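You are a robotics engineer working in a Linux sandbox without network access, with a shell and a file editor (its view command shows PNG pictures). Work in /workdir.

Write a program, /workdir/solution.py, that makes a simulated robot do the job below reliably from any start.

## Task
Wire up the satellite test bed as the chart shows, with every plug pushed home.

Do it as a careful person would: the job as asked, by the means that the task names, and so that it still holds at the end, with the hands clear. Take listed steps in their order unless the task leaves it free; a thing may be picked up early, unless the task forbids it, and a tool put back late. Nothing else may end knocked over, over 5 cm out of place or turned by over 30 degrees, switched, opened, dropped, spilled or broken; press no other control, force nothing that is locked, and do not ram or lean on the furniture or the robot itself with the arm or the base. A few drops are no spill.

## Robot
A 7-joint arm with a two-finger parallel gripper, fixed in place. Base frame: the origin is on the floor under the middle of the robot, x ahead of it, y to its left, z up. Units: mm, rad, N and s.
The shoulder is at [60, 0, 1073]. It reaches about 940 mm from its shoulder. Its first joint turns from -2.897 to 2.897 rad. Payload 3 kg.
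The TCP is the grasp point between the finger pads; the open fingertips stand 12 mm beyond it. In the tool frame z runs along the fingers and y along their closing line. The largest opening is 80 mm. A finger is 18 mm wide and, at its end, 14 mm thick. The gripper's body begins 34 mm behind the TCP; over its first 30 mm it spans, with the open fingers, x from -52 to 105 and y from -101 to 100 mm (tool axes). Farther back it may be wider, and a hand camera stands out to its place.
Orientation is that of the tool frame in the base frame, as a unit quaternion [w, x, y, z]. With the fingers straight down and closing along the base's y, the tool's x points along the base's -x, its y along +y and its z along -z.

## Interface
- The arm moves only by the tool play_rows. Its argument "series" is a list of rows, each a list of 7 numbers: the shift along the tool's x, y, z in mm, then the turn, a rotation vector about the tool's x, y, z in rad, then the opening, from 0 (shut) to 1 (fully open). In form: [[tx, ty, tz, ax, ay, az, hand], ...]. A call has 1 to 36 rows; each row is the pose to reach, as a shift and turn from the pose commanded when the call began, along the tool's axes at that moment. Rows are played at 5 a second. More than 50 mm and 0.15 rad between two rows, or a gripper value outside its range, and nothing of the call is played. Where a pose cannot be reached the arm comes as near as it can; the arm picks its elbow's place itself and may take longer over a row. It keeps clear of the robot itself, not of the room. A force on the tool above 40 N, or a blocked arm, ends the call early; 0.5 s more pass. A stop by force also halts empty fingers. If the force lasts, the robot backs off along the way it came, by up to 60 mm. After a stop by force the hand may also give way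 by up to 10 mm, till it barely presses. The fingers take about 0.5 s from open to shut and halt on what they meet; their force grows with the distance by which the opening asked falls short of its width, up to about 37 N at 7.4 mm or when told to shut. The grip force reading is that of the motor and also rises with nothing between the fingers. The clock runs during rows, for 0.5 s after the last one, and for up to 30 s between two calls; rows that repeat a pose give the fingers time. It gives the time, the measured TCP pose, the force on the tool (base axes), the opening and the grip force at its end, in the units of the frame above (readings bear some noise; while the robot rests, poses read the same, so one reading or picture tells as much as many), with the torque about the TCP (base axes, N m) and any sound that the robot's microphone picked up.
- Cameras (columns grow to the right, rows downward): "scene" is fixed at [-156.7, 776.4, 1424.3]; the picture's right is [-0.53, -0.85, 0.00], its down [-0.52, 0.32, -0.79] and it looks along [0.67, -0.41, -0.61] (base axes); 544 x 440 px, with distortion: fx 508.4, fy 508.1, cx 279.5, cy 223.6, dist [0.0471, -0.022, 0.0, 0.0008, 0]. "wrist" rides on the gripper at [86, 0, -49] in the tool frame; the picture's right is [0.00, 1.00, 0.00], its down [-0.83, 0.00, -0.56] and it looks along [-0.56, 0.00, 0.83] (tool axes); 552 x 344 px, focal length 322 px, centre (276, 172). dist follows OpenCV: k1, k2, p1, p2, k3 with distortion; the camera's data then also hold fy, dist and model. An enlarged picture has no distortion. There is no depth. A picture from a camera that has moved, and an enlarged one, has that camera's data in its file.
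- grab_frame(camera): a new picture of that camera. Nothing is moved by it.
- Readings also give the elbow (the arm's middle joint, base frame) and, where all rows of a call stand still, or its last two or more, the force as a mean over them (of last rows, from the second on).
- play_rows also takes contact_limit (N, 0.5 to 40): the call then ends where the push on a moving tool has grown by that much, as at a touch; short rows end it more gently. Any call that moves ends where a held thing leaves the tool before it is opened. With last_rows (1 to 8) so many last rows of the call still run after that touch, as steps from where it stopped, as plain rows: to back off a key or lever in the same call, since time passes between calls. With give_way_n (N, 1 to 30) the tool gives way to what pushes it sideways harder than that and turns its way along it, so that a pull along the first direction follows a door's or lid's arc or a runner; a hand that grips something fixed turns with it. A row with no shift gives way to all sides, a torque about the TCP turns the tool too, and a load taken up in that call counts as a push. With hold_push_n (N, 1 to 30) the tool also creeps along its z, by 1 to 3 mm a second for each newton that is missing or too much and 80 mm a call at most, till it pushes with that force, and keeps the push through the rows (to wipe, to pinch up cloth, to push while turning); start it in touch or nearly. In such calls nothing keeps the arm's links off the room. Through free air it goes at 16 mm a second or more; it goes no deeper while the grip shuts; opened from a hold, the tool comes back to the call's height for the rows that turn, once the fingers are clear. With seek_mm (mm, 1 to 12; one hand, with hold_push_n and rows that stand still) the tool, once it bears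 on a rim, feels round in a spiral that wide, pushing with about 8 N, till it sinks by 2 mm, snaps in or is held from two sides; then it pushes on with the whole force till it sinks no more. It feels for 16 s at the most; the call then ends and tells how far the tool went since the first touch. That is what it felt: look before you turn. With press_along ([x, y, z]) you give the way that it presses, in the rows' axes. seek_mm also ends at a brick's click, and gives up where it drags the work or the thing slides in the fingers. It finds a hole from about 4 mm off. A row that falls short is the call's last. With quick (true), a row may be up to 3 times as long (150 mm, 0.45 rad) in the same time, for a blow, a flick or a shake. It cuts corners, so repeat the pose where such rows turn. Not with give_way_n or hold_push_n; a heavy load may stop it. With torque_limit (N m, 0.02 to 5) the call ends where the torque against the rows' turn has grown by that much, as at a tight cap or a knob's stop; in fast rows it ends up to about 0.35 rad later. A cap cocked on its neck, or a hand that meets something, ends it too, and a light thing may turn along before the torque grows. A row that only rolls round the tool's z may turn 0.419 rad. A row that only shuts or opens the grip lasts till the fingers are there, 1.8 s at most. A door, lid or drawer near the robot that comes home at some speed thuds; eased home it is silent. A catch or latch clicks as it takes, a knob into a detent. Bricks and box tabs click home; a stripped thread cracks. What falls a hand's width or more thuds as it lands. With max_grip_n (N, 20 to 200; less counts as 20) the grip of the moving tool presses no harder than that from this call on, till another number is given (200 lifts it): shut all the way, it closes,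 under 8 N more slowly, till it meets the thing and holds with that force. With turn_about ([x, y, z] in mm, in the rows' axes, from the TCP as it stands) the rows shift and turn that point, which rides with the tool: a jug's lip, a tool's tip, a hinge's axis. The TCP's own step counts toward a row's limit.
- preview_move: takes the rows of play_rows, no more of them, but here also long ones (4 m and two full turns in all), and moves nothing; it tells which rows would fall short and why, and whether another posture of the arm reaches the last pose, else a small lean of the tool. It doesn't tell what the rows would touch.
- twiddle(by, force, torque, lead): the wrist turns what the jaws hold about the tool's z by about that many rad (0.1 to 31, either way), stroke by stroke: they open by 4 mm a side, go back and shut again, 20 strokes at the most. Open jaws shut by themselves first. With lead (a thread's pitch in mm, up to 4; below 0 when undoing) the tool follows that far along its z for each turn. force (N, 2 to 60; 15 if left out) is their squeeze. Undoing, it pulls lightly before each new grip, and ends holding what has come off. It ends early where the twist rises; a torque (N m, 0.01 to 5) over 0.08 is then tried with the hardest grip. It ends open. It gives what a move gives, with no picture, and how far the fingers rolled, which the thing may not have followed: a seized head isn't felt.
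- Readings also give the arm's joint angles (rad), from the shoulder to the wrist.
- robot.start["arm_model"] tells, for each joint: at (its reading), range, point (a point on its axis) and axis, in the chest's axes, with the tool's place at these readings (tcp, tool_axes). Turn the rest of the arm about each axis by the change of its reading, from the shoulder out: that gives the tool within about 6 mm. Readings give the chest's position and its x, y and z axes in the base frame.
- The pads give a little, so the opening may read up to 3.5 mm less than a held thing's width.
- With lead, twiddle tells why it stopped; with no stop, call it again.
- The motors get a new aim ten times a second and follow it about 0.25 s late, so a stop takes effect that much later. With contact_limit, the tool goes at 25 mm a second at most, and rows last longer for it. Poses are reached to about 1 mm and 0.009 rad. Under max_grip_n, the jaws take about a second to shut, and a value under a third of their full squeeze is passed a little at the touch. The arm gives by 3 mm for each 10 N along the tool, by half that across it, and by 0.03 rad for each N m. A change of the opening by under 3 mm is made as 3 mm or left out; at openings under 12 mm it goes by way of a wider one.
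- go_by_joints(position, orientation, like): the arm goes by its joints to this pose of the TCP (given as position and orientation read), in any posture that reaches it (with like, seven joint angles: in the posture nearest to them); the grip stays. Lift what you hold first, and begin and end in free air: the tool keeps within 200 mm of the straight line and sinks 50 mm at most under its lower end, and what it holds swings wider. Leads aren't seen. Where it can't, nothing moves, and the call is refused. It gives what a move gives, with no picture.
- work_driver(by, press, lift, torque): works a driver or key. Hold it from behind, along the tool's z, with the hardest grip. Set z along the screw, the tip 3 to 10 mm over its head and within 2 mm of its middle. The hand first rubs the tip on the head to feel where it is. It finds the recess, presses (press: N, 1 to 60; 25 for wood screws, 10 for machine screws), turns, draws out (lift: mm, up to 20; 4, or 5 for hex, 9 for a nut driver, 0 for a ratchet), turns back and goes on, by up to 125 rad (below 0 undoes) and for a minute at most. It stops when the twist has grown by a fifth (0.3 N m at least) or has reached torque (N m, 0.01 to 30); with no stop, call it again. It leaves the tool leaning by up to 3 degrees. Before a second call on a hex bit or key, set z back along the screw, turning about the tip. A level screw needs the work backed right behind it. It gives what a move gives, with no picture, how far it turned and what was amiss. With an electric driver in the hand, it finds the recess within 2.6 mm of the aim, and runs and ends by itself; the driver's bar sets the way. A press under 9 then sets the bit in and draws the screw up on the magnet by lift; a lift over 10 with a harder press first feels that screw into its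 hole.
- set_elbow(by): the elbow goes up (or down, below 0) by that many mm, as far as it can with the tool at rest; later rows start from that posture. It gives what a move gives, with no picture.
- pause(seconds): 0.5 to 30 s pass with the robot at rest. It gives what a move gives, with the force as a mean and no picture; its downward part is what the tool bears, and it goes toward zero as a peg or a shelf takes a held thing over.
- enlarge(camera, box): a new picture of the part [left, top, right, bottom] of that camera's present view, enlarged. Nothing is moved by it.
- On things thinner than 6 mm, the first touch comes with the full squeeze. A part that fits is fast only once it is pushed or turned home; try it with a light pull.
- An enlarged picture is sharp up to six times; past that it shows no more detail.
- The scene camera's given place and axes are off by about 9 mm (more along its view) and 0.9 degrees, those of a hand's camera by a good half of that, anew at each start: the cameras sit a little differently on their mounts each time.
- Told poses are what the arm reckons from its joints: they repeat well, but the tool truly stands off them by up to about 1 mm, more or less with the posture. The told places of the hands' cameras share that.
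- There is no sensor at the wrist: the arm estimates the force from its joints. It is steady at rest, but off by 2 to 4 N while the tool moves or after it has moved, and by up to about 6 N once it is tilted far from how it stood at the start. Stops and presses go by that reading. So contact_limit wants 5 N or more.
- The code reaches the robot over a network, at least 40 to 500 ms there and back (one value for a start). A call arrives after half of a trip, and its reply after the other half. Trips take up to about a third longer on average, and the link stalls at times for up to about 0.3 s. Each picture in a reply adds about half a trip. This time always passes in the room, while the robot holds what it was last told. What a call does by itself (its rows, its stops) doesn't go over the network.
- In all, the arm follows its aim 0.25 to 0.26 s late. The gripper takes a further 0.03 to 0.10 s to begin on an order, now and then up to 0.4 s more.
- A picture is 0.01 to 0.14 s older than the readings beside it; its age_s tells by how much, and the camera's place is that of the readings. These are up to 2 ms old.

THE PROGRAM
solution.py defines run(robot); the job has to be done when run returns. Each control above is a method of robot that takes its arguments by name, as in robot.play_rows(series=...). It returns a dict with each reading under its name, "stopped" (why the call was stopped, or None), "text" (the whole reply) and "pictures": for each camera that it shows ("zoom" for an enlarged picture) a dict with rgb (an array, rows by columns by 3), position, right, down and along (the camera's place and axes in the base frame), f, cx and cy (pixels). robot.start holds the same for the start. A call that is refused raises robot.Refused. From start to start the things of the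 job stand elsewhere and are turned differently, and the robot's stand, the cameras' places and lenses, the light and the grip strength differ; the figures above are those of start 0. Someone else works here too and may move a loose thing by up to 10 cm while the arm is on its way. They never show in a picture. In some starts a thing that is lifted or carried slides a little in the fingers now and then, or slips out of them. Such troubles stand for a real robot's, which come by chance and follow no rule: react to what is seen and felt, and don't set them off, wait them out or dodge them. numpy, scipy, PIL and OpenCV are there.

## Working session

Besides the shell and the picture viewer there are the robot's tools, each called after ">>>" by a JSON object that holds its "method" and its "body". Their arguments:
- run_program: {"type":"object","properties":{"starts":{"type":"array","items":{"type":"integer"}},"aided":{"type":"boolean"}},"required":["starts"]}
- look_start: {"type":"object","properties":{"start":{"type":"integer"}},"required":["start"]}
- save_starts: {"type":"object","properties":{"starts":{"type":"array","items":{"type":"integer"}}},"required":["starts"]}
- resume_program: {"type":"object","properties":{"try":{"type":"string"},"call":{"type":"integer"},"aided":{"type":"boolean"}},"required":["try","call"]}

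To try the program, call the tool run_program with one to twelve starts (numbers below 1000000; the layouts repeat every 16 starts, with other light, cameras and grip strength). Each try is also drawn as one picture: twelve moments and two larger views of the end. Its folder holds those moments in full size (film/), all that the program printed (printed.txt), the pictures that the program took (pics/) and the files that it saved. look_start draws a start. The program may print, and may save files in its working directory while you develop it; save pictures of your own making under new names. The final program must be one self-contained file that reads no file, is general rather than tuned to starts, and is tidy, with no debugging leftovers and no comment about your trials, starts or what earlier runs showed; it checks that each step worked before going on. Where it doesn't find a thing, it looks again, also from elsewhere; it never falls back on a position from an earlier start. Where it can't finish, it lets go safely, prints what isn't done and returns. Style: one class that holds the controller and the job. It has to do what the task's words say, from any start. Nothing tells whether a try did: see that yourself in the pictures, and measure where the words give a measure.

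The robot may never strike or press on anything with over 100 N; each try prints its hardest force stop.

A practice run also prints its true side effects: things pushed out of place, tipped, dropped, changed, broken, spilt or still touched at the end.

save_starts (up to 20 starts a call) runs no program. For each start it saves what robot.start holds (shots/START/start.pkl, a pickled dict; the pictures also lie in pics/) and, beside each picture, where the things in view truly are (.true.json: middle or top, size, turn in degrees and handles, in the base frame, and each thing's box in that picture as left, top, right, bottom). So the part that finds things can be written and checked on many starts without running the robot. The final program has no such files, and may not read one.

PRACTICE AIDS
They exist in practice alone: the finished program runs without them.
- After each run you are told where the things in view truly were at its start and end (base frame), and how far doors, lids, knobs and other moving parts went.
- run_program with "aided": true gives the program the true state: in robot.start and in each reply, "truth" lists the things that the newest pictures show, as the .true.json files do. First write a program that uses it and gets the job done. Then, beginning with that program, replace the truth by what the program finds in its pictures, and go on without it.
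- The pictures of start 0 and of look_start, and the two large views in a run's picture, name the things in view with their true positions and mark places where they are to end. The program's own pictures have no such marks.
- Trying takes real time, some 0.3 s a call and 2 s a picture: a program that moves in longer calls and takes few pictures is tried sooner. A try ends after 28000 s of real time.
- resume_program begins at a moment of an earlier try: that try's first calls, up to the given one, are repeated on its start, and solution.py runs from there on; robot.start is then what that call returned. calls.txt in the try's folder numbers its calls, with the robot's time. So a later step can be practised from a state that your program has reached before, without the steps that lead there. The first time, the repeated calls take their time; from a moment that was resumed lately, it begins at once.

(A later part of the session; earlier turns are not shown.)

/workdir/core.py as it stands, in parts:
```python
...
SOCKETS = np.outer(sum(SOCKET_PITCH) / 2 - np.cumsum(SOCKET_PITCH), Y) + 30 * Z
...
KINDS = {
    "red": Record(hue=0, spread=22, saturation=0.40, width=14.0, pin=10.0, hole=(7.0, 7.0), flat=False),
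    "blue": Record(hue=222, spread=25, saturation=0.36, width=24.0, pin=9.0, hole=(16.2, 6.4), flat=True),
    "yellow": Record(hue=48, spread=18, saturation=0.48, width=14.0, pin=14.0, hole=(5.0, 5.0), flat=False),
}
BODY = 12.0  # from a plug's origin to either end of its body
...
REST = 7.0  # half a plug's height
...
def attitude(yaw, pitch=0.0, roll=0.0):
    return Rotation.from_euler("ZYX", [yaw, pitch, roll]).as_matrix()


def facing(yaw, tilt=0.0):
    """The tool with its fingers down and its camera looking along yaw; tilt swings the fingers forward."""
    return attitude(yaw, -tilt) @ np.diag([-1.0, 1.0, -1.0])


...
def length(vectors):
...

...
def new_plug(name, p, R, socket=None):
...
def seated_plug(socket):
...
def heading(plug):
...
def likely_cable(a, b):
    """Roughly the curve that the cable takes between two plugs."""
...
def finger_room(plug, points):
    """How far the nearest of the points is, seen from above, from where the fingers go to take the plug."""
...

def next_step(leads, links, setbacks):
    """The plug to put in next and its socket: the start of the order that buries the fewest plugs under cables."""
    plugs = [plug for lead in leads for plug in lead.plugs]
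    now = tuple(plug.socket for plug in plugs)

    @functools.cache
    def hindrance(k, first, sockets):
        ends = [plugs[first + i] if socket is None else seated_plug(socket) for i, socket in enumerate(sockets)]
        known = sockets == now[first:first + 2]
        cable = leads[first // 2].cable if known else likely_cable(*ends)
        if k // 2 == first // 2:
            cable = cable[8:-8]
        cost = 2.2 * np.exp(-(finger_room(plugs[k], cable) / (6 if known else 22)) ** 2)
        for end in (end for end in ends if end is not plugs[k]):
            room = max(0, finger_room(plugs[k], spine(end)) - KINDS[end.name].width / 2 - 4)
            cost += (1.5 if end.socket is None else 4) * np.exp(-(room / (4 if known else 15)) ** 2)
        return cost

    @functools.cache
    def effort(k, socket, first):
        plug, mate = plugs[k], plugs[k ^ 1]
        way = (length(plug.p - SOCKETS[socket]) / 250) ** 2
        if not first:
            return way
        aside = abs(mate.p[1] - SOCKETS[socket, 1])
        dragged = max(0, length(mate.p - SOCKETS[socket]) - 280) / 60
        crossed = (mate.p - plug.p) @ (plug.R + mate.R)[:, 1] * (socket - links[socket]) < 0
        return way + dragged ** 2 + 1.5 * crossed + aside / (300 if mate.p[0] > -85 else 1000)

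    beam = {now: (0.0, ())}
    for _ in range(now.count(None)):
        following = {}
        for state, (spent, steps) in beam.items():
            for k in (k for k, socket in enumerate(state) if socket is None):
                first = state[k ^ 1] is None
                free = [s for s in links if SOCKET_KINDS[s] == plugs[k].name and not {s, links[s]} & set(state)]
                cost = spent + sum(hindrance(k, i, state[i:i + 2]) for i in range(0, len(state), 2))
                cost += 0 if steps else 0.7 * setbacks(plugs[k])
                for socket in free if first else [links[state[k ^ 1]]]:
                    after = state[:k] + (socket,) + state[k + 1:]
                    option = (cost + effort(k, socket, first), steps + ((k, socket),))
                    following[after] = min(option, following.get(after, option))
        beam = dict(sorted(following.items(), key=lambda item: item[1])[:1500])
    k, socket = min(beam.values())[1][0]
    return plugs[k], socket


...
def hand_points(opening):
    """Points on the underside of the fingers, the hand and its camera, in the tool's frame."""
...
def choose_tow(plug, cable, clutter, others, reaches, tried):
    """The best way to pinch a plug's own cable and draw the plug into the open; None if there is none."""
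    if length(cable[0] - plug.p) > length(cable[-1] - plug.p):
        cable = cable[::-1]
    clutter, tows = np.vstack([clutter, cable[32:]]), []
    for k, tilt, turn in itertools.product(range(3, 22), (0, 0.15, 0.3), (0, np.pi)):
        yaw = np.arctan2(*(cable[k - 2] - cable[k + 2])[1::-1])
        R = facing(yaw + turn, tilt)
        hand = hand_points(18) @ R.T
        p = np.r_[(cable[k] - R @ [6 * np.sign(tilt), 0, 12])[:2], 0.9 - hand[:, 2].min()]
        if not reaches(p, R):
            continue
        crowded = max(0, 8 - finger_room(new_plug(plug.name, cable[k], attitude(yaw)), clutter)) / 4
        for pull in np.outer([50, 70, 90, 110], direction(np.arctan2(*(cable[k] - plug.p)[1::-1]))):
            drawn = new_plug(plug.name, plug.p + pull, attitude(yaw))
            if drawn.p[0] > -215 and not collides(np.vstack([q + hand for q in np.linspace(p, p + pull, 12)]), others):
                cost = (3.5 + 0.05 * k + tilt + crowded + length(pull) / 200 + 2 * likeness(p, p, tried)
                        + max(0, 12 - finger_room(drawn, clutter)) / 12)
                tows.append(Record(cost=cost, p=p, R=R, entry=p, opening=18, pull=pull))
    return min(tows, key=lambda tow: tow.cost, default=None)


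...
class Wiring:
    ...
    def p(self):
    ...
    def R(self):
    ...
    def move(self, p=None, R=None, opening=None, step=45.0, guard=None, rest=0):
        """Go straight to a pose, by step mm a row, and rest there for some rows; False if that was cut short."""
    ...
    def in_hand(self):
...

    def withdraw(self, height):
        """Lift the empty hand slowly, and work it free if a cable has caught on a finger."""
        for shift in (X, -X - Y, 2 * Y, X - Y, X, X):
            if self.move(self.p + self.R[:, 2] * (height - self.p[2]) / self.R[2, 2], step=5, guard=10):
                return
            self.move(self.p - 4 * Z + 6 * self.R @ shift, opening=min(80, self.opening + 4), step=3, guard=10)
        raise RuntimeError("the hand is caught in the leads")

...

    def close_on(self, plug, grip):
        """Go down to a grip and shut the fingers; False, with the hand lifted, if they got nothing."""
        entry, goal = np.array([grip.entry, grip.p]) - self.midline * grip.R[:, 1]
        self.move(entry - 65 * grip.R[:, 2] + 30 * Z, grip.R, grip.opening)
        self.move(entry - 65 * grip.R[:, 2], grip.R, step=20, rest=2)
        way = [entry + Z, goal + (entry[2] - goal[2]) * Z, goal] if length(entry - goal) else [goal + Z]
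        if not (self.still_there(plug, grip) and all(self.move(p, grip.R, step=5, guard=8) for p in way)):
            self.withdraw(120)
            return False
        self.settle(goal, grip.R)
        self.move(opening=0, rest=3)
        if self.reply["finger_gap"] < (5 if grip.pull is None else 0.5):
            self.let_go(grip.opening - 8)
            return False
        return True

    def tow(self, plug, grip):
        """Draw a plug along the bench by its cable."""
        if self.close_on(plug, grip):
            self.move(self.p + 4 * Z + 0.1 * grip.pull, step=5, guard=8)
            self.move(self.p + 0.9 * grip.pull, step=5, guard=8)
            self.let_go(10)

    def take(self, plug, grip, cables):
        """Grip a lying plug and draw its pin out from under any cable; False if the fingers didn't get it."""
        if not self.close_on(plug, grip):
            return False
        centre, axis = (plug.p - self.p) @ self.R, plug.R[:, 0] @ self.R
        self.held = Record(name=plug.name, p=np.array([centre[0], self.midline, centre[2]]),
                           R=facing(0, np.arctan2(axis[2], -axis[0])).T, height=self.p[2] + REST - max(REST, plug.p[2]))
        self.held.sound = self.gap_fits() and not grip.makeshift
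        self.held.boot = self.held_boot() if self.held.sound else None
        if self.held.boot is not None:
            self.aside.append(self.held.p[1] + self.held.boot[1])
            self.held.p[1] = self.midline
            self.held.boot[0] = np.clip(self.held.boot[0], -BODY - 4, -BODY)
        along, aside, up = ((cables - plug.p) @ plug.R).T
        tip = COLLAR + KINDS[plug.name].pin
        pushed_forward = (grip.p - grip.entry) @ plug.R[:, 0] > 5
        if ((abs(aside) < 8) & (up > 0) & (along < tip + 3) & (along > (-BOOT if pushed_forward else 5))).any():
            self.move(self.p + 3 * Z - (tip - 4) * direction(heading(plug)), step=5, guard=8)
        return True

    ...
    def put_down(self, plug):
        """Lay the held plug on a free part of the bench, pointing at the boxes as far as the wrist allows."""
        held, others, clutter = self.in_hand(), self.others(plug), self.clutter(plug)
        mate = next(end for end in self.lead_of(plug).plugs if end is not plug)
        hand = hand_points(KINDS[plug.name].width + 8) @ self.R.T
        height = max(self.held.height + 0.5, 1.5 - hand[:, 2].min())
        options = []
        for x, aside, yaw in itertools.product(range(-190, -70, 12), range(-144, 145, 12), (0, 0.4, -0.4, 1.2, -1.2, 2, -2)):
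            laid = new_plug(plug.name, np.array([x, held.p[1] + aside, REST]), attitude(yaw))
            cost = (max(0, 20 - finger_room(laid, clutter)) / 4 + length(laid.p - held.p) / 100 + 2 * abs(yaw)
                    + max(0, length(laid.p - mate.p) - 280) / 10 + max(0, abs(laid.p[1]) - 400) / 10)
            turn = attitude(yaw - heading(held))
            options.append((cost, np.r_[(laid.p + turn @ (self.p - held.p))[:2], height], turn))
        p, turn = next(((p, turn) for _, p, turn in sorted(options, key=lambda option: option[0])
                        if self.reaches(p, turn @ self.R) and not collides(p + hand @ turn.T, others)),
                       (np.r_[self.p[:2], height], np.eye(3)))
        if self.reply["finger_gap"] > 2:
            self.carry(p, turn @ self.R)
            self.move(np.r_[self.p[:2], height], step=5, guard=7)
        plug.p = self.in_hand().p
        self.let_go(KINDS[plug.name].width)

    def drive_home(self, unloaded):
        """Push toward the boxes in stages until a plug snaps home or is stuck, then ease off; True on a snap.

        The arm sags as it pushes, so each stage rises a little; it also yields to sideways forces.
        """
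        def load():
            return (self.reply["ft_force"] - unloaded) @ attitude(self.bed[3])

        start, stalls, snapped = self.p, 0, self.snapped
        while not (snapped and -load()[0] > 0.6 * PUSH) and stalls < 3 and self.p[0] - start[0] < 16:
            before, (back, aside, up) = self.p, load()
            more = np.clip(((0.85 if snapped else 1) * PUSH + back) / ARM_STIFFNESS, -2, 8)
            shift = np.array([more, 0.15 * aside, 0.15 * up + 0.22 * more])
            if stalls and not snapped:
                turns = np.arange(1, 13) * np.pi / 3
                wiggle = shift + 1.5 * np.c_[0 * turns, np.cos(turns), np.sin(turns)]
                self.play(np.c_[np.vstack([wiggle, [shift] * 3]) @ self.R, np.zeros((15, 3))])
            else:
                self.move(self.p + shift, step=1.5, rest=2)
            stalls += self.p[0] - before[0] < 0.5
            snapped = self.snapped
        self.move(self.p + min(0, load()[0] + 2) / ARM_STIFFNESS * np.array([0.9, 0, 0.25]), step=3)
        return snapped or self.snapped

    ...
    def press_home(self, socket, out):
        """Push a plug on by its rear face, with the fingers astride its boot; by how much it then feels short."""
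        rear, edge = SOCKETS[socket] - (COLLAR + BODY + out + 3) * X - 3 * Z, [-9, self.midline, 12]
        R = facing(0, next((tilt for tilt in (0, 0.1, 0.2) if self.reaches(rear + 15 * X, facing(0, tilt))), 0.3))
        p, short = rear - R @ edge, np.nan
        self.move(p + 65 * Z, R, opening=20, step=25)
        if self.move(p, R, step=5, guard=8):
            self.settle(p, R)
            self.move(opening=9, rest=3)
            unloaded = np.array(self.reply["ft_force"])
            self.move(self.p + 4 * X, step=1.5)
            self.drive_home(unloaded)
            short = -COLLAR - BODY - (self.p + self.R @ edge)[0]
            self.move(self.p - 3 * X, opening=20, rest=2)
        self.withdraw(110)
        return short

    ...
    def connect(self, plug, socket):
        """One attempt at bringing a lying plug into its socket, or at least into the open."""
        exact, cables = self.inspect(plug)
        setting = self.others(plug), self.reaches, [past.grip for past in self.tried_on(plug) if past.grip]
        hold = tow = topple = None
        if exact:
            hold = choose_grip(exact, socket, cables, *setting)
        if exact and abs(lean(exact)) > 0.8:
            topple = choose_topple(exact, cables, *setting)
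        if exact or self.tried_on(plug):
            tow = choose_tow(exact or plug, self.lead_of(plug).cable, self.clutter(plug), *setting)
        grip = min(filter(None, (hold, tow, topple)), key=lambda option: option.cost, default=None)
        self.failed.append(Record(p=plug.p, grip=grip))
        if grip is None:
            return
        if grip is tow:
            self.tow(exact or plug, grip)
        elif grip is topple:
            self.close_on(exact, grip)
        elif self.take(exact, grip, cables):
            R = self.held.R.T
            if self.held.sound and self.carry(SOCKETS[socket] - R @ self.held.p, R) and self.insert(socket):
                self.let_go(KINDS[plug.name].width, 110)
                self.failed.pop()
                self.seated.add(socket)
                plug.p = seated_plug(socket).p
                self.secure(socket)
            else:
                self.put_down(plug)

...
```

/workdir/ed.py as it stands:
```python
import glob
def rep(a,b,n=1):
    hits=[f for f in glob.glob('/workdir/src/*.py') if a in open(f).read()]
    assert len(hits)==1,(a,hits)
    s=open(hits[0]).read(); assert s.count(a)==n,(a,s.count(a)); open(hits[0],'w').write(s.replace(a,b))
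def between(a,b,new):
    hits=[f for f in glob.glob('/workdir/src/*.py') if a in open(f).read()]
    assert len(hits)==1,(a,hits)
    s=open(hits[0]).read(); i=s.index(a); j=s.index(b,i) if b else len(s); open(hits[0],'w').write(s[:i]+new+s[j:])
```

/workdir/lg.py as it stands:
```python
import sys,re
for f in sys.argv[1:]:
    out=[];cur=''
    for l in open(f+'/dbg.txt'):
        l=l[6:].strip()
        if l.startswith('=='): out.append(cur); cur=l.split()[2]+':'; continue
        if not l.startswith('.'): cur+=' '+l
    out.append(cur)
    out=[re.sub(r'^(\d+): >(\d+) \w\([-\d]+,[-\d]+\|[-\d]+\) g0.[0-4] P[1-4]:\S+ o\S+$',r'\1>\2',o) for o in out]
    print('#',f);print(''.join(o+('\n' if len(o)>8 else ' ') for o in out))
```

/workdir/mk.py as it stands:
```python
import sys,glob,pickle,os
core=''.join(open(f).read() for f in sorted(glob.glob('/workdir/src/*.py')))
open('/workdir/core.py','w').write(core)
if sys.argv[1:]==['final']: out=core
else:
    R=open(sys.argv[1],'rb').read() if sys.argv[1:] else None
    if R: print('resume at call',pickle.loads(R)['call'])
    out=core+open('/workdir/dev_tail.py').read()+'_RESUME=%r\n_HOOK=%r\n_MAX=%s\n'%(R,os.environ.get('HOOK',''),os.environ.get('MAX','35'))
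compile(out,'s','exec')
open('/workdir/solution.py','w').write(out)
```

View /workdir/v/a.png

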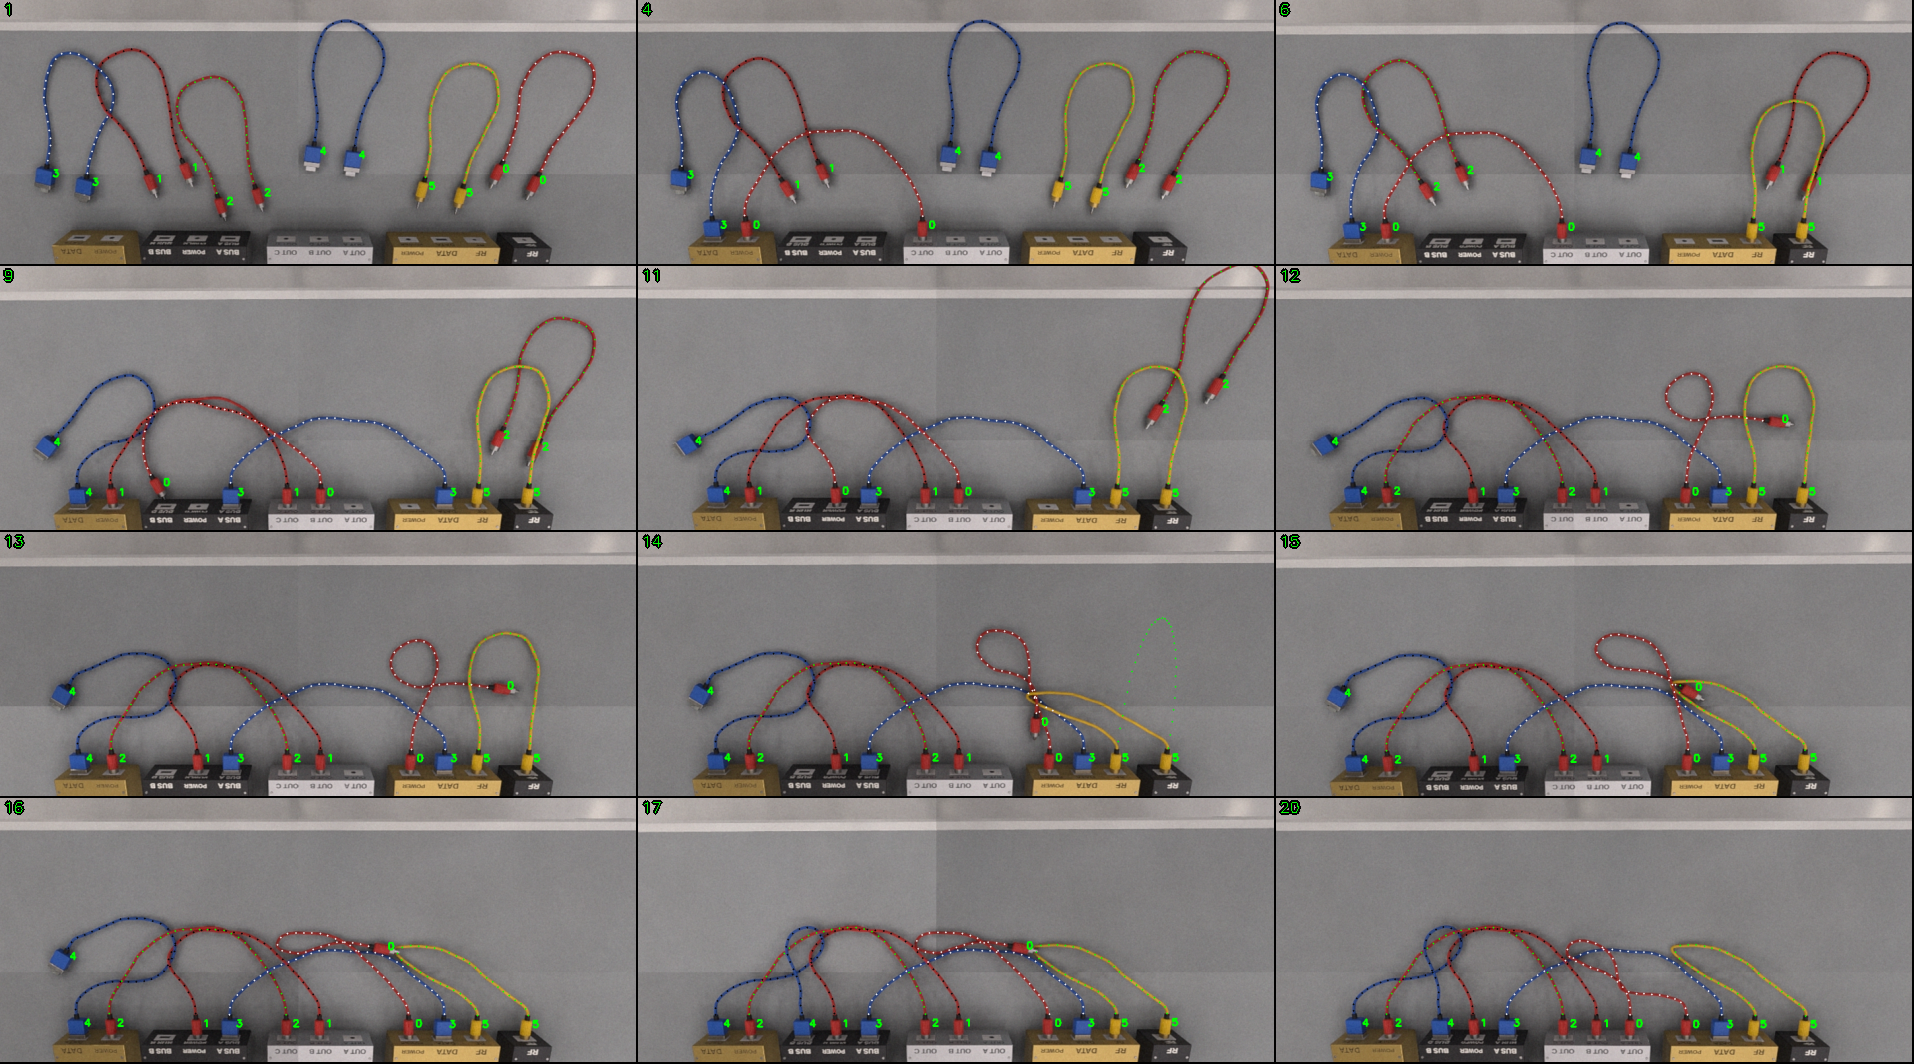

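```bash
cd /workdir && python - <<'E'
from ed import *
rep('''            snapped = self.snapped
''','''            snapped = snapped or self.snapped
''')
rep('-BODY - 4, -BODY)','-BODY - 1.4, -BODY)')
between('    def withdraw(','    def close_on(','''    def withdraw(self):
        """Lift the empty hand slowly out of the leads' reach; slacken and shed a cable that catches on a finger."""
        for aside, tilt in ((0, 0), (0, 0.5), (35, 0.5), (-70, 0.5), (35, 0), (0, 0.6), (0, 0)):
            if self.move(self.p + self.R[:, 2] * (210 - self.p[2]) / self.R[2, 2], step=5, guard=8):
                return
            x, y, z = self.p
            if z < 65:
                self.move(self.p + [-3, aside / 10, 0], opening=min(80, self.opening + 4), step=3, guard=10)
            elif x > -50:
                self.move(np.array([x - 50, y + aside, 90]), step=5, guard=12)
            else:
                self.move(np.array([min(x + 60, -55), y + aside, 85 + 30 * tilt]), facing(0, tilt), 50, step=5, guard=12)
        raise RuntimeError("the hand is caught in the leads")

    def let_go(self, opening):
        self.move(opening=min(80, max(self.reply["finger_gap"] + 8, opening)), rest=2)
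        self.held = None
        self.withdraw()

''')
rep('self.withdraw(120)','self.withdraw()')
rep('self.withdraw(110)','self.withdraw()')
rep('self.let_go(grip.opening - 8)','self.let_go(grip.opening)')
rep('''            self.let_go(10)
''','''            self.move(opening=grip.opening, rest=2)
            self.move(self.p + 10 * Z - 15 * grip.pull / length(grip.pull), step=5, guard=8)
            self.withdraw()
''')
rep('self.let_go(KINDS[plug.name].width, 110)','self.let_go(KINDS[plug.name].width + 8)')
rep('''            else:
                self.let_go(KINDS[plug.name].width)''','''            else:
                self.let_go(grip.opening)''')
rep('''        plug.p = self.in_hand().p
        self.let_go(KINDS[plug.name].width)''','''        plug.p = self.in_hand().p
        self.let_go(opening)''')
rep('''        hand = hand_points(KINDS[plug.name].width + 8) @ self.R.T
''','''        opening = KINDS[plug.name].width + 20
        hand = hand_points(opening) @ self.R.T
''')
rep('"""Lay the held plug on a free part of the bench, pointing at the boxes as far as the wrist allows."""','"""Lay the held plug on a free part of the bench, well off the boxes and pointing roughly at them."""')
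between('        for x, aside, yaw in itertools.product(range(-190','            turn = attitude(yaw - heading(held))','''        for x, aside, swing in itertools.product(range(-190, -70, 12), range(-144, 145, 12), (0, 0.4, -0.4, 1.2, -1.2, 2, -2)):
            yaw = np.clip(heading(held), -0.7, 0.7) + swing
            laid = new_plug(plug.name, np.array([x, held.p[1] + aside, REST]), attitude(yaw))
            cost = (max(0, 20 - finger_room(laid, clutter)) / 4 + length(laid.p - held.p) / 100 + 2 * abs(swing)
                    + abs(yaw) * max(0, x + 130) / 20 + max(0, length(laid.p - mate.p) - 280) / 10
                    + max(0, abs(laid.p[1]) - 400) / 10)
''')
rep('''                        + max(0, 12 - finger_room(drawn, clutter)) / 12)''','''                        + max(0, 12 - finger_room(drawn, clutter)) / 12 + 0.8 * ploughs)''')
rep('''                cost = (3.5 + 0.05 * k''','''                ploughs = length((np.linspace(p, p + pull, 8)[:, None] - clutter)[..., :2]).min() < 18
                cost = (3.5 + 0.05 * k''')
between('''    @functools.cache
    def hindrance(''','        cost = 2.2 * np.exp','''    @functools.cache
    def course(first, sockets):
        ends = [plugs[first + i] if socket is None else seated_plug(socket) for i, socket in enumerate(sockets)]
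        known = sockets == now[first:first + 2]
        return ends, known, leads[first // 2].cable if known else likely_cable(*ends)

    @functools.cache
    def fenced_in(k, first, sockets):
        _, known, cable = course(first, sockets)
        return (not known and k // 2 != first // 2
                and cv2.pointPolygonTest(np.float32(cable[:, :2]), tuple(plugs[k].p[:2]), True) > -15)

    @functools.cache
    def hindrance(k, first, sockets):
        ends, known, cable = course(first, sockets)
        if k // 2 == first // 2:
            cable = cable[8:-8]
''')
rep('''    def effort(k, socket, first):
        plug, mate = plugs[k], plugs[k ^ 1]
        way = (length(plug.p - SOCKETS[socket]) / 250) ** 2
''','''    def effort(k, socket, first, fences):
        plug, mate = plugs[k], plugs[k ^ 1]
        way = (length(plug.p - SOCKETS[socket]) / 250) ** 2 * (1 + 2 * fences)
''')
rep('''                for socket in free if first''','''                fences = sum(fenced_in(k, i, state[i:i + 2]) for i in range(0, len(state), 2))
                for socket in free if first''')
rep('effort(k, socket, first), steps','effort(k, socket, first, fences), steps')
E
python mk.py; cat > t10.py <<'E'
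from ld import *
import glob,time,core,re
src=open('core.py').read().replace('k, socket = min(beam.values())[1][0]\n    return plugs[k], socket','return min(beam.values())[0],[(plugs[k],s) for k,s in min(beam.values())[1]]')
g={}; exec(src,g)
for f in sys.argv[1:]:
    D=pickle.load(open(f,'rb')); L=D['links']; t=time.time()
    if isinstance(L,list): L=dict(L+[l[::-1] for l in L])
    c,plan=g['next_step'](D['leads'],L,lambda p:0)
    print(f[9:16],'%.1f'%c,*['%s%.0f>%d'%(p.name[0],p.p[1],s) for p,s in plan],'%.1fs'%(time.time()-t))
E
python t10.py runs/014_*/01_over.pkl runs/01[01]_*/01_over.pkl; MAX=4 HOOK='w.opening=18; w.withdraw()' python mk.py runs/014_start20/14_last.pkl
```

```text
start17 20.3 r-66>6 b-328>11 r-124>10 b18>7 r350>3 r292>4 y242>0 r-174>5 y184>1 b76>2 r-230>8 b-386>9 0.8s
start18 19.3 r-82>6 b-298>9 b-346>11 r-142>10 y164>1 r-92>8 b52>7 r-22>5 r336>3 y222>0 b110>2 r280>4 0.8s
start20 21.9 r-64>6 b60>7 r-176>5 r-236>8 b-288>9 b-340>11 r176>4 r230>3 y240>0 y176>1 r-86>10 b116>2 0.8s
start22 13.1 y152>1 y200>0 b2>7 b54>2 r-60>5 r202>4 r-190>6 r-108>8 r262>3 r-246>10 b-296>9 b-356>11 0.8s
start37 25.7 r-52>6 b-384>11 r-110>10 r-150>8 y144>1 r380>3 b68>7 r324>4 y196>0 b10>2 r-210>5 b-324>9 0.8s
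start47 12.9 b164>2 r-52>5 r-196>6 r-112>8 r-252>10 b108>7 b-320>9 b-378>11 y166>1 r360>3 r302>4 y222>0 0.8s
start10 16.8 r-22>6 r-202>8 b-306>9 b-366>11 r-76>10 b24>7 b80>2 r364>3 r308>4 r-148>5 y246>0 y186>1 0.8s
start12 18.5 r-52>5 r-258>10 r-198>6 r334>4 r-112>8 y244>0 y190>1 b88>2 b-288>9 b30>7 r384>3 b-348>11 0.8s
start16 16.6 y146>1 b30>2 r-124>8 r-72>5 r-208>10 b88>7 r364>3 r312>4 r-154>6 b-346>9 b-404>11 y206>0 0.8s
start21 25.6 r-52>6 b-384>11 r-110>10 r-150>8 y146>1 r382>3 b70>7 r324>4 y196>0 b10>2 r-210>5 b-324>9 0.8s
start23 12.8 r-118>8 b190>2 r-66>5 r-180>6 b-236>9 b-296>11 r-230>10 b132>7 y140>1 r372>3 r322>4 y200>0 0.8s
resume at call 552
```

>>> {"method": "resume_program", "body": {"try": "014_start20", "call": 539}}

```text
start 20: the program ran to its end; ended at 911 s after 95 calls; force stops 0; side effects: none; picture: runs/015_start20/film.png
truly, at the start (base frame, mm): yellow coax lead middle [519.0, 113.0, 744.0]; yellow coax plug middle [650.0, 142.0, 747.0], turned -87.0 degrees; yellow coax plug middle [628.0, 78.0, 747.0], turned -92.0 degrees; red power lead middle [615.0, 157.0, 743.0]; red power plug middle [734.0, 132.0, 747.0], turned -115.0 degrees; red power plug middle [707.0, 78.0, 747.0], turned -113.0 degrees; red power lead middle [609.0, -104.0, 745.0]; red power plug middle [728.0, -163.0, 747.0], turned -120.0 degrees; red power plug middle [675.0, -185.0, 747.0], turned -124.0 degrees; red power lead middle [613.0, -284.0, 743.0]; red power plug middle [734.0, -276.0, 747.0], turned -100.0 degrees; red power plug middle [723.0, -335.0, 747.0], turned -100.0 degrees; blue data lead middle [607.0, -60.0, 743.0]; blue data plug middle [698.0, 19.0, 747.0], turned -65.0 degrees; blue data plug middle [724.0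, -35.0, 747.0], turned -65.0 degrees; blue data lead middle [588.0, -464.0, 743.0]
truly, at the end (base frame, mm): yellow coax lead middle [661.0, 160.0, 755.0]; yellow coax plug middle [753.0, 165.0, 770.0], turned -90.0 degrees; yellow coax plug middle [753.0, 240.0, 770.0], turned -89.0 degrees; red power lead middle [639.0, 40.0, 752.0]; red power plug middle [751.0, 65.0, 770.0], turned -90.0 degrees; red power plug middle [751.0, -20.0, 770.0], turned -90.0 degrees; red power lead middle [650.0, -250.0, 756.0]; red power plug middle [751.0, -120.0, 770.0], turned -90.0 degrees; red power plug middle [751.0, -385.0, 770.0], turned -90.0 degrees; red power lead middle [638.0, -169.0, 753.0]; red power plug middle [751.0, -71.0, 770.0], turned -88.0 degrees; red power plug middle [750.0, -254.0, 770.0], turned -92.0 degrees; blue data lead middle [668.0, -46.0, 754.0]; blue data plug middle [750.0, 115.0, 770.0], turned -90.0 degrees; blue data plug middle [750.0, -205.0, 770.0], turned -90.0 degrees; blue data lead middle [635.0, -368.0, 753.0]
The test bed is wired as the chart shows, with every plug home.
```

```bash
cd /workdir && python lg.py runs/015_*
```

```text
# runs/015_start20
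 ! in withdraw to [-189 -80 210] at [-185 -79 80] guard
1>10 2: o-0.0 o-0.1 o-0.0 o-0.0 o-0.2 o0.1 o-0.0 o0.1 o0.4 o0.3 o0.2 o-0.3 END real 1070 3-4 5-8 6-10 2-7 9-11 0-1 j [-0.1 0.8 -0.4 0.3 -0.7] [0.3 2.3 0.2 2.0 0.7]
```

```bash
cd /workdir && python mk.py
```

```text
(no output)
```

>>> {"method": "run_program", "body": {"starts": [24,25,27,29,30,19]}}

```text
start 24: the program ran to its end; ended at 979 s after 618 calls; force stops 0; side effects: none; picture: runs/016_start24/film.png
truly, at the start (base frame, mm): yellow coax lead middle [270.0, 596.0, 743.0]; yellow coax plug middle [364.0, 676.0, 747.0], turned -64.0 degrees; yellow coax plug middle [390.0, 623.0, 747.0], turned -64.0 degrees; red power lead middle [160.0, 598.0, 744.0]; red power plug middle [208.0, 711.0, 747.0], turned -35.0 degrees; red power plug middle [249.0, 675.0, 747.0], turned -35.0 degrees; red power lead middle [531.0, 348.0, 744.0]; red power plug middle [562.0, 465.0, 747.0], turned -29.0 degrees; red power plug middle [613.0, 436.0, 747.0], turned -29.0 degrees; red power lead middle [521.0, 282.0, 743.0]; red power plug middle [607.0, 367.0, 747.0], turned -60.0 degrees; red power plug middle [637.0, 315.0, 747.0], turned -60.0 degrees; blue data lead middle [366.0, 407.0, 743.0]; blue data plug middle [402.0, 523.0, 747.0], turned -32.0 degrees; blue data plug middle [453.0, 491.0, 747.0], turned -32.0 degrees; blue data lead middle [586.0, 145.0, 743.0]
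truly, at the end (base frame, mm): yellow coax lead middle [308.0, 655.0, 765.0]; yellow coax plug middle [292.0, 773.0, 770.0], turned -44.0 degrees; yellow coax plug middle [345.0, 720.0, 770.0], turned -45.0 degrees; red power lead middle [359.0, 540.0, 751.0]; red power plug middle [414.0, 648.0, 770.0], turned -45.0 degrees; red power plug middle [474.0, 587.0, 770.0], turned -45.0 degrees; red power lead middle [561.0, 366.0, 756.0]; red power plug middle [545.0, 517.0, 770.0], turned -45.0 degrees; red power plug middle [732.0, 329.0, 770.0], turned -46.0 degrees; red power lead middle [510.0, 461.0, 768.0]; red power plug middle [510.0, 552.0, 770.0], turned -45.0 degrees; red power plug middle [640.0, 421.0, 770.0], turned -45.0 degrees; blue data lead middle [450.0, 529.0, 768.0]; blue data plug middle [605.0, 456.0, 770.0], turned -46.0 degrees; blue data plug middle [379.0, 683.0, 770.0], turned -44.0 degrees; blue data lead middle [638.0, 260.0, 753.0]
The test bed is wired as the chart shows, with every plug home.

start 25: the program ran to its end; ended at 866 s after 587 calls; force stops 0; side effects: none; picture: runs/016_start25/film.png
truly, at the start (base frame, mm): yellow coax lead middle [536.0, 138.0, 745.0]; yellow coax plug middle [649.0, 192.0, 747.0], turned -77.0 degrees; yellow coax plug middle [657.0, 135.0, 747.0], turned -84.0 degrees; red power lead middle [507.0, 256.0, 743.0]; red power plug middle [615.0, 310.0, 747.0], turned -78.0 degrees; red power plug middle [628.0, 251.0, 747.0], turned -78.0 degrees; red power lead middle [518.0, -145.0, 743.0]; red power plug middle [635.0, -112.0, 747.0], turned -89.0 degrees; red power plug middle [636.0, -172.0, 747.0], turned -89.0 degrees; red power lead middle [565.0, -307.0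, 743.0]; red power plug middle [648.0, -219.0, 747.0], turned -58.0 degrees; red power plug middle [680.0, -270.0, 747.0], turned -58.0 degrees; blue data lead middle [547.0, 103.0, 743.0]; blue data plug middle [665.0, 78.0, 747.0], turned -115.0 degrees; blue data plug middle [639.0, 24.0, 747.0], turned -114.0 degrees; blue data lead middle [440.0, -374.0, 743.0]
truly, at the end (base frame, mm): yellow coax lead middle [637.0, 178.0, 767.0]; yellow coax plug middle [703.0, 289.0, 770.0], turned -89.0 degrees; yellow coax plug middle [703.0, 215.0, 770.0], turned -90.0 degrees; red power lead middle [600.0, 88.0, 767.0]; red power plug middle [701.0, 115.0, 770.0], turned -90.0 degrees; red power plug middle [701.0, 30.0, 770.0], turned -91.0 degrees; red power lead middle [589.0, -110.0, 752.0]; red power plug middle [701.0, -20.0, 770.0], turned -90.0 degrees; red power plug middle [701.0, -205.0, 770.0], turned -91.0 degrees; red power lead middle [600.0, -205.0, 754.0]; red power plug middle [701.0, -70.0, 770.0], turned -90.0 degrees; red power plug middle [700.0, -335.0, 770.0], turned -91.0 degrees; blue data lead middle [616.0, 4.0, 757.0]; blue data plug middle [700.0, 165.0, 770.0], turned -89.0 degrees; blue data plug middle [700.0, -155.0, 770.0], turned -90.0 degrees; blue data lead middle [585.0, -322.0, 754.0]
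The test bed is wired as the chart shows, with every plug home.

start 27: the program ran to its end; ended at 1096 s after 591 calls; force stops 0; side effects: none; picture: runs/016_start27/film.png
truly, at the start (base frame, mm): yellow coax lead middle [226.0, 431.0, 743.0]; yellow coax plug middle [311.0, 521.0, 747.0], turned -57.0 degrees; yellow coax plug middle [343.0, 471.0, 747.0], turned -57.0 degrees; red power lead middle [214.0, 557.0, 743.0]; red power plug middle [270.0, 664.0, 747.0], turned -42.0 degrees; red power plug middle [315.0, 624.0, 747.0], turned -42.0 degrees; red power lead middle [461.0, 285.0, 743.0]; red power plug middle [491.0, 399.0, 747.0], turned -30.0 degrees; red power plug middle [545.0, 375.0, 747.0], turned -25.0 degrees; red power lead middle [531.0, 163.0, 743.0]; red power plug middle [568.0, 265.0, 747.0], turned -35.0 degrees; red power plug middle [622.0, 257.0, 747.0], turned -37.0 degrees; blue data lead middle [365.0, 371.0, 743.0]; blue data plug middle [419.0, 480.0, 747.0], turned -41.0 degrees; blue data plug middle [464.0, 441.0, 747.0], turned -41.0 degrees; blue data lead middle [728.0, 81.0, 743.0]
truly, at the end (base frame, mm): yellow coax lead middle [280.0, 573.0, 758.0]; yellow coax plug middle [292.0, 702.0, 770.0], turned -45.0 degrees; yellow coax plug middle [345.0, 649.0, 770.0], turned -45.0 degrees; red power lead middle [360.0, 488.0, 756.0]; red power plug middle [474.0, 517.0, 770.0], turned -45.0 degrees; red power plug middle [414.0, 577.0, 770.0], turned -45.0 degrees; red power lead middle [568.0, 281.0, 754.0]; red power plug middle [545.0, 446.0, 770.0], turned -44.0 degrees; red power plug middle [732.0, 259.0, 770.0], turned -45.0 degrees; red power lead middle [493.0, 340.0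, 752.0]; red power plug middle [510.0, 481.0, 770.0], turned -45.0 degrees; red power plug middle [640.0, 351.0, 770.0], turned -45.0 degrees; blue data lead middle [432.0, 439.0, 759.0]; blue data plug middle [379.0, 612.0, 770.0], turned -44.0 degrees; blue data plug middle [605.0, 386.0, 770.0], turned -45.0 degrees; blue data lead middle [638.0, 189.0, 753.0]
The test bed is wired as the chart shows, with every plug home.

start 29: the program ran to its end; ended at 1031 s after 644 calls; force stops 0; side effects: none; picture: runs/016_start29/film.png
truly, at the start (base frame, mm): yellow coax lead middle [339.0, 398.0, 743.0]; yellow coax plug middle [412.0, 498.0, 747.0], turned -50.0 degrees; yellow coax plug middle [450.0, 452.0, 747.0], turned -50.0 degrees; red power lead middle [259.0, 518.0, 743.0]; red power plug middle [342.0, 607.0, 747.0], turned -57.0 degrees; red power plug middle [374.0, 557.0, 747.0], turned -57.0 degrees; red power lead middle [490.0, 179.0, 743.0]; red power plug middle [537.0, 293.0, 747.0], turned -36.0 degrees; red power plug middle [585.0, 254.0, 747.0], turned -38.0 degrees; red power lead middle [477.0, 93.0, 741.0]; red power plug middle [524.0, 202.0, 747.0], turned -40.0 degrees; red power plug middle [572.0, 168.0, 747.0], turned -37.0 degrees; blue data lead middle [509.0, 286.0, 744.0]; blue data plug middle [597.0, 368.0, 747.0], turned -60.0 degrees; blue data plug middle [626.0, 315.0, 747.0], turned -60.0 degrees; blue data lead middle [691.0, -42.0, 743.0]
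truly, at the end (base frame, mm): yellow coax lead middle [305.0, 586.0, 762.0]; yellow coax plug middle [363.0, 632.0, 770.0], turned -45.0 degrees; yellow coax plug middle [415.0, 578.0, 770.0], turned -45.0 degrees; red power lead middle [435.0, 392.0, 752.0]; red power plug middle [485.0, 506.0, 770.0], turned -45.0 degrees; red power plug middle [545.0, 446.0, 770.0], turned -45.0 degrees; red power lead middle [636.0, 212.0, 757.0]; red power plug middle [616.0, 375.0, 770.0], turned -45.0 degrees; red power plug middle [803.0, 188.0, 770.0], turned -45.0 degrees; red power lead middle [570.0, 263.0, 753.0]; red power plug middle [580.0, 411.0, 770.0], turned -45.0 degrees; red power plug middle [711.0, 280.0, 770.0], turned -45.0 degrees; blue data lead middle [503.0, 368.0, 758.0]; blue data plug middle [449.0, 541.0, 770.0], turned -45.0 degrees; blue data plug middle [676.0, 315.0, 770.0], turned -46.0 degrees; blue data lead middle [711.0, 116.0, 753.0]
The test bed is wired as the chart shows, with every plug home.

start 30: the program ran to its end; ended at 1078 s after 558 calls; force stops 0; side effects: none; picture: runs/016_start30/film.png
truly, at the start (base frame, mm): yellow coax lead middle [222.0, 434.0, 744.0]; yellow coax plug middle [253.0, 556.0, 747.0], turned -26.0 degrees; yellow coax plug middle [306.0, 522.0, 747.0], turned -29.0 degrees; red power lead middle [159.0, 605.0, 743.0]; red power plug middle [187.0, 723.0, 747.0], turned -28.0 degrees; red power plug middle [240.0, 695.0, 747.0], turned -28.0 degrees; red power lead middle [434.0, 298.0, 743.0]; red power plug middle [462.0, 415.0, 747.0], turned -27.0 degrees; red power plug middle [515.0, 388.0, 747.0], turned -27.0 degrees; red power lead middle [555.0, 190.0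, 745.0]; red power plug middle [572.0, 311.0, 747.0], turned -22.0 degrees; red power plug middle [628.0, 285.0, 747.0], turned -23.0 degrees; blue data lead middle [275.0, 419.0, 743.0]; blue data plug middle [382.0, 487.0, 747.0], turned -71.0 degrees; blue data plug middle [389.0, 424.0, 747.0], turned -64.0 degrees; blue data lead middle [641.0, 128.0, 744.0]
truly, at the end (base frame, mm): yellow coax lead middle [203.0, 624.0, 754.0]; yellow coax plug middle [257.0, 737.0, 770.0], turned -45.0 degrees; yellow coax plug middle [310.0, 684.0, 770.0], turned -45.0 degrees; red power lead middle [356.0, 494.0, 762.0]; red power plug middle [379.0, 612.0, 770.0], turned -45.0 degrees; red power plug middle [439.0, 552.0, 770.0], turned 136.0 degrees; red power lead middle [531.0, 318.0, 757.0]; red power plug middle [510.0, 481.0, 770.0], turned -44.0 degrees; red power plug middle [697.0, 294.0, 770.0], turned -45.0 degrees; red power lead middle [475.0, 362.0, 753.0]; red power plug middle [474.0, 516.0, 770.0], turned -44.0 degrees; red power plug middle [605.0, 386.0, 770.0], turned -45.0 degrees; blue data lead middle [397.0, 475.0, 756.0]; blue data plug middle [343.0, 647.0, 770.0], turned -45.0 degrees; blue data plug middle [569.0, 421.0, 770.0], turned -46.0 degrees; blue data lead middle [588.0, 253.0, 754.0]
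The test bed is wired as the chart shows, with every plug home.

start 19: the program ran to its end; ended at 897 s after 565 calls; force stops 0; side effects: none; picture: runs/016_start19/film.png
truly, at the start (base frame, mm): yellow coax lead middle [601.0, 20.0, 748.0]; yellow coax plug middle [692.0, 101.0, 747.0], turned -63.0 degrees; yellow coax plug middle [719.0, 48.0, 747.0], turned -63.0 degrees; red power lead middle [514.0, 252.0, 743.0]; red power plug middle [635.0, 249.0, 747.0], turned -106.0 degrees; red power plug middle [618.0, 191.0, 747.0], turned -106.0 degrees; red power lead middle [619.0, -196.0, 743.0]; red power plug middle [735.0, -164.0, 747.0], turned -88.0 degrees; red power plug middle [737.0, -223.0, 747.0], turned -89.0 degrees; red power lead middle [504.0, -245.0, 744.0]; red power plug middle [624.0, -267.0, 747.0], turned -113.0 degrees; red power plug middle [601.0, -313.0, 747.0], turned -112.0 degrees; blue data lead middle [534.0, 2.0, 743.0]; blue data plug middle [655.0, -5.0, 747.0], turned -108.0 degrees; blue data plug middle [637.0, -62.0, 747.0], turned -108.0 degrees; blue data lead middle [467.0, -412.0, 741.0]
truly, at the end (base frame, mm): yellow coax lead middle [635.0, 196.0, 759.0]; yellow coax plug middle [753.0, 240.0, 770.0], turned -90.0 degrees; yellow coax plug middle [753.0, 165.0, 770.0], turned -90.0 degrees; red power lead middle [634.0, 23.0, 753.0]; red power plug middle [751.0, 65.0, 770.0], turned -90.0 degrees; red power plug middle [751.0, -20.0, 770.0], turned -90.0 degrees; red power lead middle [639.0, -163.0, 752.0]; red power plug middle [751.0, -70.0, 770.0], turned -90.0 degrees; red power plug middle [751.0, -255.0, 770.0], turned -90.0 degrees; red power lead middle [650.0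, -252.0, 754.0]; red power plug middle [751.0, -120.0, 770.0], turned -90.0 degrees; red power plug middle [751.0, -385.0, 770.0], turned -90.0 degrees; blue data lead middle [666.0, -46.0, 759.0]; blue data plug middle [750.0, 115.0, 770.0], turned -90.0 degrees; blue data plug middle [750.0, -205.0, 770.0], turned -91.0 degrees; blue data lead middle [635.0, -367.0, 754.0]
The test bed is wired as the chart shows, with every plug home.
```

```bash
cd /workdir; python lg.py runs/016_*; python mont.py v/a.png 2 0.7 $(for d in runs/016_*; do ls $d/*_over.png | tail -1; done)
```

```text
# runs/016_start19
 1>5 2>4 3: VIEWS 5 >1 y(-51,143|27) g0.3 P3:0.7 o-0.2
4>6 5>8 6>10 7: >7 b(-131,37|-17) g1.5[0 -0 7]e-31 P3:-0.0 o-0.2
8>3 9>9 10>11 11: >0 y(-49,243|-22) g4.4TOW[-81 39][-80 5 6]e0
12: >0 y(-77,315|14) g0.0 B [-14.6 0.0 3.8] B [-14.6 0.3 3.9] P4:1.4 o-0.2
13: >2 b(-107,89|45) g1.3[3 -0 6]e25 B [-12.2 0.1 2.8] P3:-0.3 o0.0
14: o-0.3 o-0.4 o0.3 o-0.2 o-0.4 o-0.1 o-0.1 o0.1 o-0.1 o-0.1 o-0.5 o-0.1 END real 962 3-4 5-8 6-10 2-7 9-11 0-1 j [-0.4 0.8 -0.4 0.0 -1.1] [0.3 2.5 0.4 2.0 1.0]

# runs/016_start24
 1: >0 y(-33,220|-18) g0.5[-6 0 9]e0 B [-14.5 0.3 4.1] P3:1.6 o-0.6
2>6 3: >10 r(-27,-130|17) g0.6[-1 1 10]e0 P3:-0.2 o-0.1
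4>7 5>4 6: >8 r(-71,-295|-38) g5.9TOW[-46 19][-138 -40 6]e0
7: >1 y(-28,136|26) g0.6[-1 1 10]e0 P3:0.7 o-0.3
8>2 9: >3 r(-94,359|71) g0.5 P3:0.3 o0.1
10: >8 r(-112,-269|-29) g4.3TOW[-63 31][-72 -4 6]e0
11: >8 r(-168,-246|-33) g3.5MAKESHIFT[0 0 6]e0 PUT_DOWN
12>8 13: >5 r(-115,-257|-67) g2.0[2 -1 10]e-9 B [-11.7 -0.2 5.1] P3:-1.0 o0.1
14: >9 b(-152,-299|-8) g3.9TOW[-50 5][-37 -1 6]e0
15>9 16>11 17: o-0.2 o-0.2 o-0.0 o0.1 o-0.3 o-0.1 o0.0 o-0.2 o-0.0 o-0.2 o0.2 o0.3 END real 1073 3-4 5-8 6-10 2-7 9-11 0-1 j [-0.2 0.8 -0.5 0.0 -1.0] [0.5 2.4 0.2 2.0 1.1]

# runs/016_start25
 1: >10 r(-38,-224|32) g0.6[-1 1 10]e0 P4:-0.0 o-0.1
2>0 3>1 4: VIEWS 2 >2 b(-53,127|-25) g0.3 P3:-0.2 o-0.3
5: VIEWS 2 >5 r(-83,-64|1) g0.0 P3:0.1 o-0.1
6: VIEWS 2 >6 r(-67,-173|37) g0.3 P4:0.3 o-0.3
7: VIEWS 2 >11 b(-159,-352|2) g0.0 P3:0.1 o-0.4
8: VIEWS 2 >9 b(-146,-205|22) g0.6[5 0 7]e0 B None B [1.1 0.3 4.5] ! in insert to [-34 -208 38] at [-38 -208 39] guard FAILED insert (23.1) PUT_DOWN
9: VIEWS 2 >9 b(-64,-207,7.0|7,3,1) g0.0 P3:0.2 o-0.1
10: VIEWS 2 >8 r(-79,-121|-25) g0.0 P4:-0.4 o-0.0
11: VIEWS 2 >7 b(-79,74|-25) g0.0 P3:-0.2 o-0.0
12: VIEWS 2 >3 r(-103,357|12) g1.6[0 0 7]e37 P3:-0.1 o-0.3
13: >4 r(-89,282|63) g0.5 P3:0.1 o-0.2
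14: o-0.3 o-0.1 o-0.2 o-0.5 o-0.1 o-0.3 o-0.4 o-0.0 o-0.3 o-0.2 o-0.1 o-0.1 END real 924 3-4 5-8 6-10 2-7 9-11 0-1 j [-0.3 0.8 -0.7 -0.1 -1.3] [0.5 2.6 0.4 1.9 1.0]

# runs/016_start27
 1>6 2>5 3>10 4>3 5: >1 y(-144,140|-12) g1.2[0 0 6]e37 P3:1.1 o-0.4
6>2 7: >7 b(-77,35|-26) g4.4TOW[-80 41][-72 1 6]e0
8: >7 b(-156,69|-52) g0.0 B [-12.2 0.7 4.4] P3:-0.1 o-0.4
9>4 10: >8 r(-99,-194|-51) g0.0 B [-12.2 -0.4 3.3] P4:0.4 o0.1
11>9 12: >11 b(-26,-401|-22) g3.4MAKESHIFT[-1 -0 7]e0 PUT_DOWN
13>11 14: >0 y(-62,183|-42) g4.4TOW[-69 58][-76 -3 5]e0
15>0 16: o-0.3 o-0.5 o0.0 o-0.2 o-0.4 o-0.4 o-0.1 o-0.3 o-0.2 o-0.1 o-0.1 o0.0 END real 1085 3-4 5-8 6-10 2-7 9-11 0-1 j [-0.3 0.9 -0.7 -0.0 -0.9] [0.6 2.5 0.5 2.0 1.5]

# runs/016_start29
 1: >7 b(-53,-72|-15) g0.0 B [-12.9 1.1 4.7] P3:-0.3 o0.1
2>4 3>1 4: >3 r(-47,321|48) g0.6[-1 1 10]e0 P4:0.5 o-0.2
5: >0 y(-67,214|-34) g0.2 B [-15.7 0.2 4.3] B None FAILED holds_well (12.7) FAILED insert (12.7) ! in put_down to [-84 336 15] at [-83 336 19] guard PUT_DOWN
6: >0 y(-89,280,8.0|-16,3,0) g0.0 B [-15.5 -0.1 3.8] ! in take to [-116 287 17] at [-92 279 15] guard ! in carry to [-92 279 70] at [-89 276 54] guard FAILED carry (13.0) ! in carry to [-89 276 70] at [-87 275 56] guard FAILED carry (13.0) PUT_DOWN
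7>9 8>11 9>8 10>2 11>6 12>10 13: >5 NONE r(-146,-92|60)
14: >5 NONE r(-146,-92|60) g4.5TOW[-55 -71][-79 11 6]e0
15: >5 r(-200,-133|67) g0.4 B [-13.3 -0.2 2.9] P3:0.1 o-0.1
16: >0 y(-90,279,8.3|-12,5,0) g1.3[7 -0 6]e0 ! in carry to [-70 336 70] at [-71 331 67] guard FAILED carry (13.0) ! in withdraw to [-77 334 210] at [-75 332 84] guard PUT_DOWN
17: >0 y(-60,336,11.3|-30,14,-0) g2.8[3 1 5]e15 B None B None P5[-5.6 -0.1 -0.9]:5.8 o0.9 PRESS_HOME -0.6
18: o-0.3 o0.2 o-0.1 o-0.2 o0.2 o-0.0 o-0.3 o-0.0 o-0.1 o0.1 o0.2 o0.5 END real 1154 3-4 5-8 6-10 2-7 9-11 0-1 j [-0.1 0.9 -0.6 0.0 -1.4] [0.5 2.5 0.3 2.0 1.4]

# runs/016_start30
 1>6 2: >1 y(-133,149|16) g0.0 B [-14.7 0.3 4.6] B [-14.8 0.1 4.1] P4:1.4 o-0.2
3>2 4>5 5: >8 r(-25,-244|-32) g1.5[-2 -1 11]e0 P4:2.2 o-0.3
6: >9 b(-69,-239,7.2|-55,4,-0) g3.5MAKESHIFT[0 -1 9]e0 ! in put_down to [-131 -240 18] at [-132 -240 19] guard PUT_DOWN
7>9 8>11 9>10 10>7 11>3 12: >4 r(-51,301|26) g0.5 P3:0.4 o-0.3
13: >0 y(-85,262|4) g4.0TOW[-50 -2][-44 2 6]e0
14: >0 y(-100,319|40) g0.0 B [-13.3 0.3 5.1] P3:1.6 o-0.6
15: o-0.7 o-0.4 o-0.6 o-0.2 o-0.6 o-0.3 o-0.4 o-0.2 o-0.3 o0.1 o0.2 o0.2 END real 1034 3-4 5-8 6-10 2-7 9-11 0-1 j [-0.1 0.9 -0.8 -0.0 -0.8] [0.8 2.5 0.2 2.0 1.4]
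```

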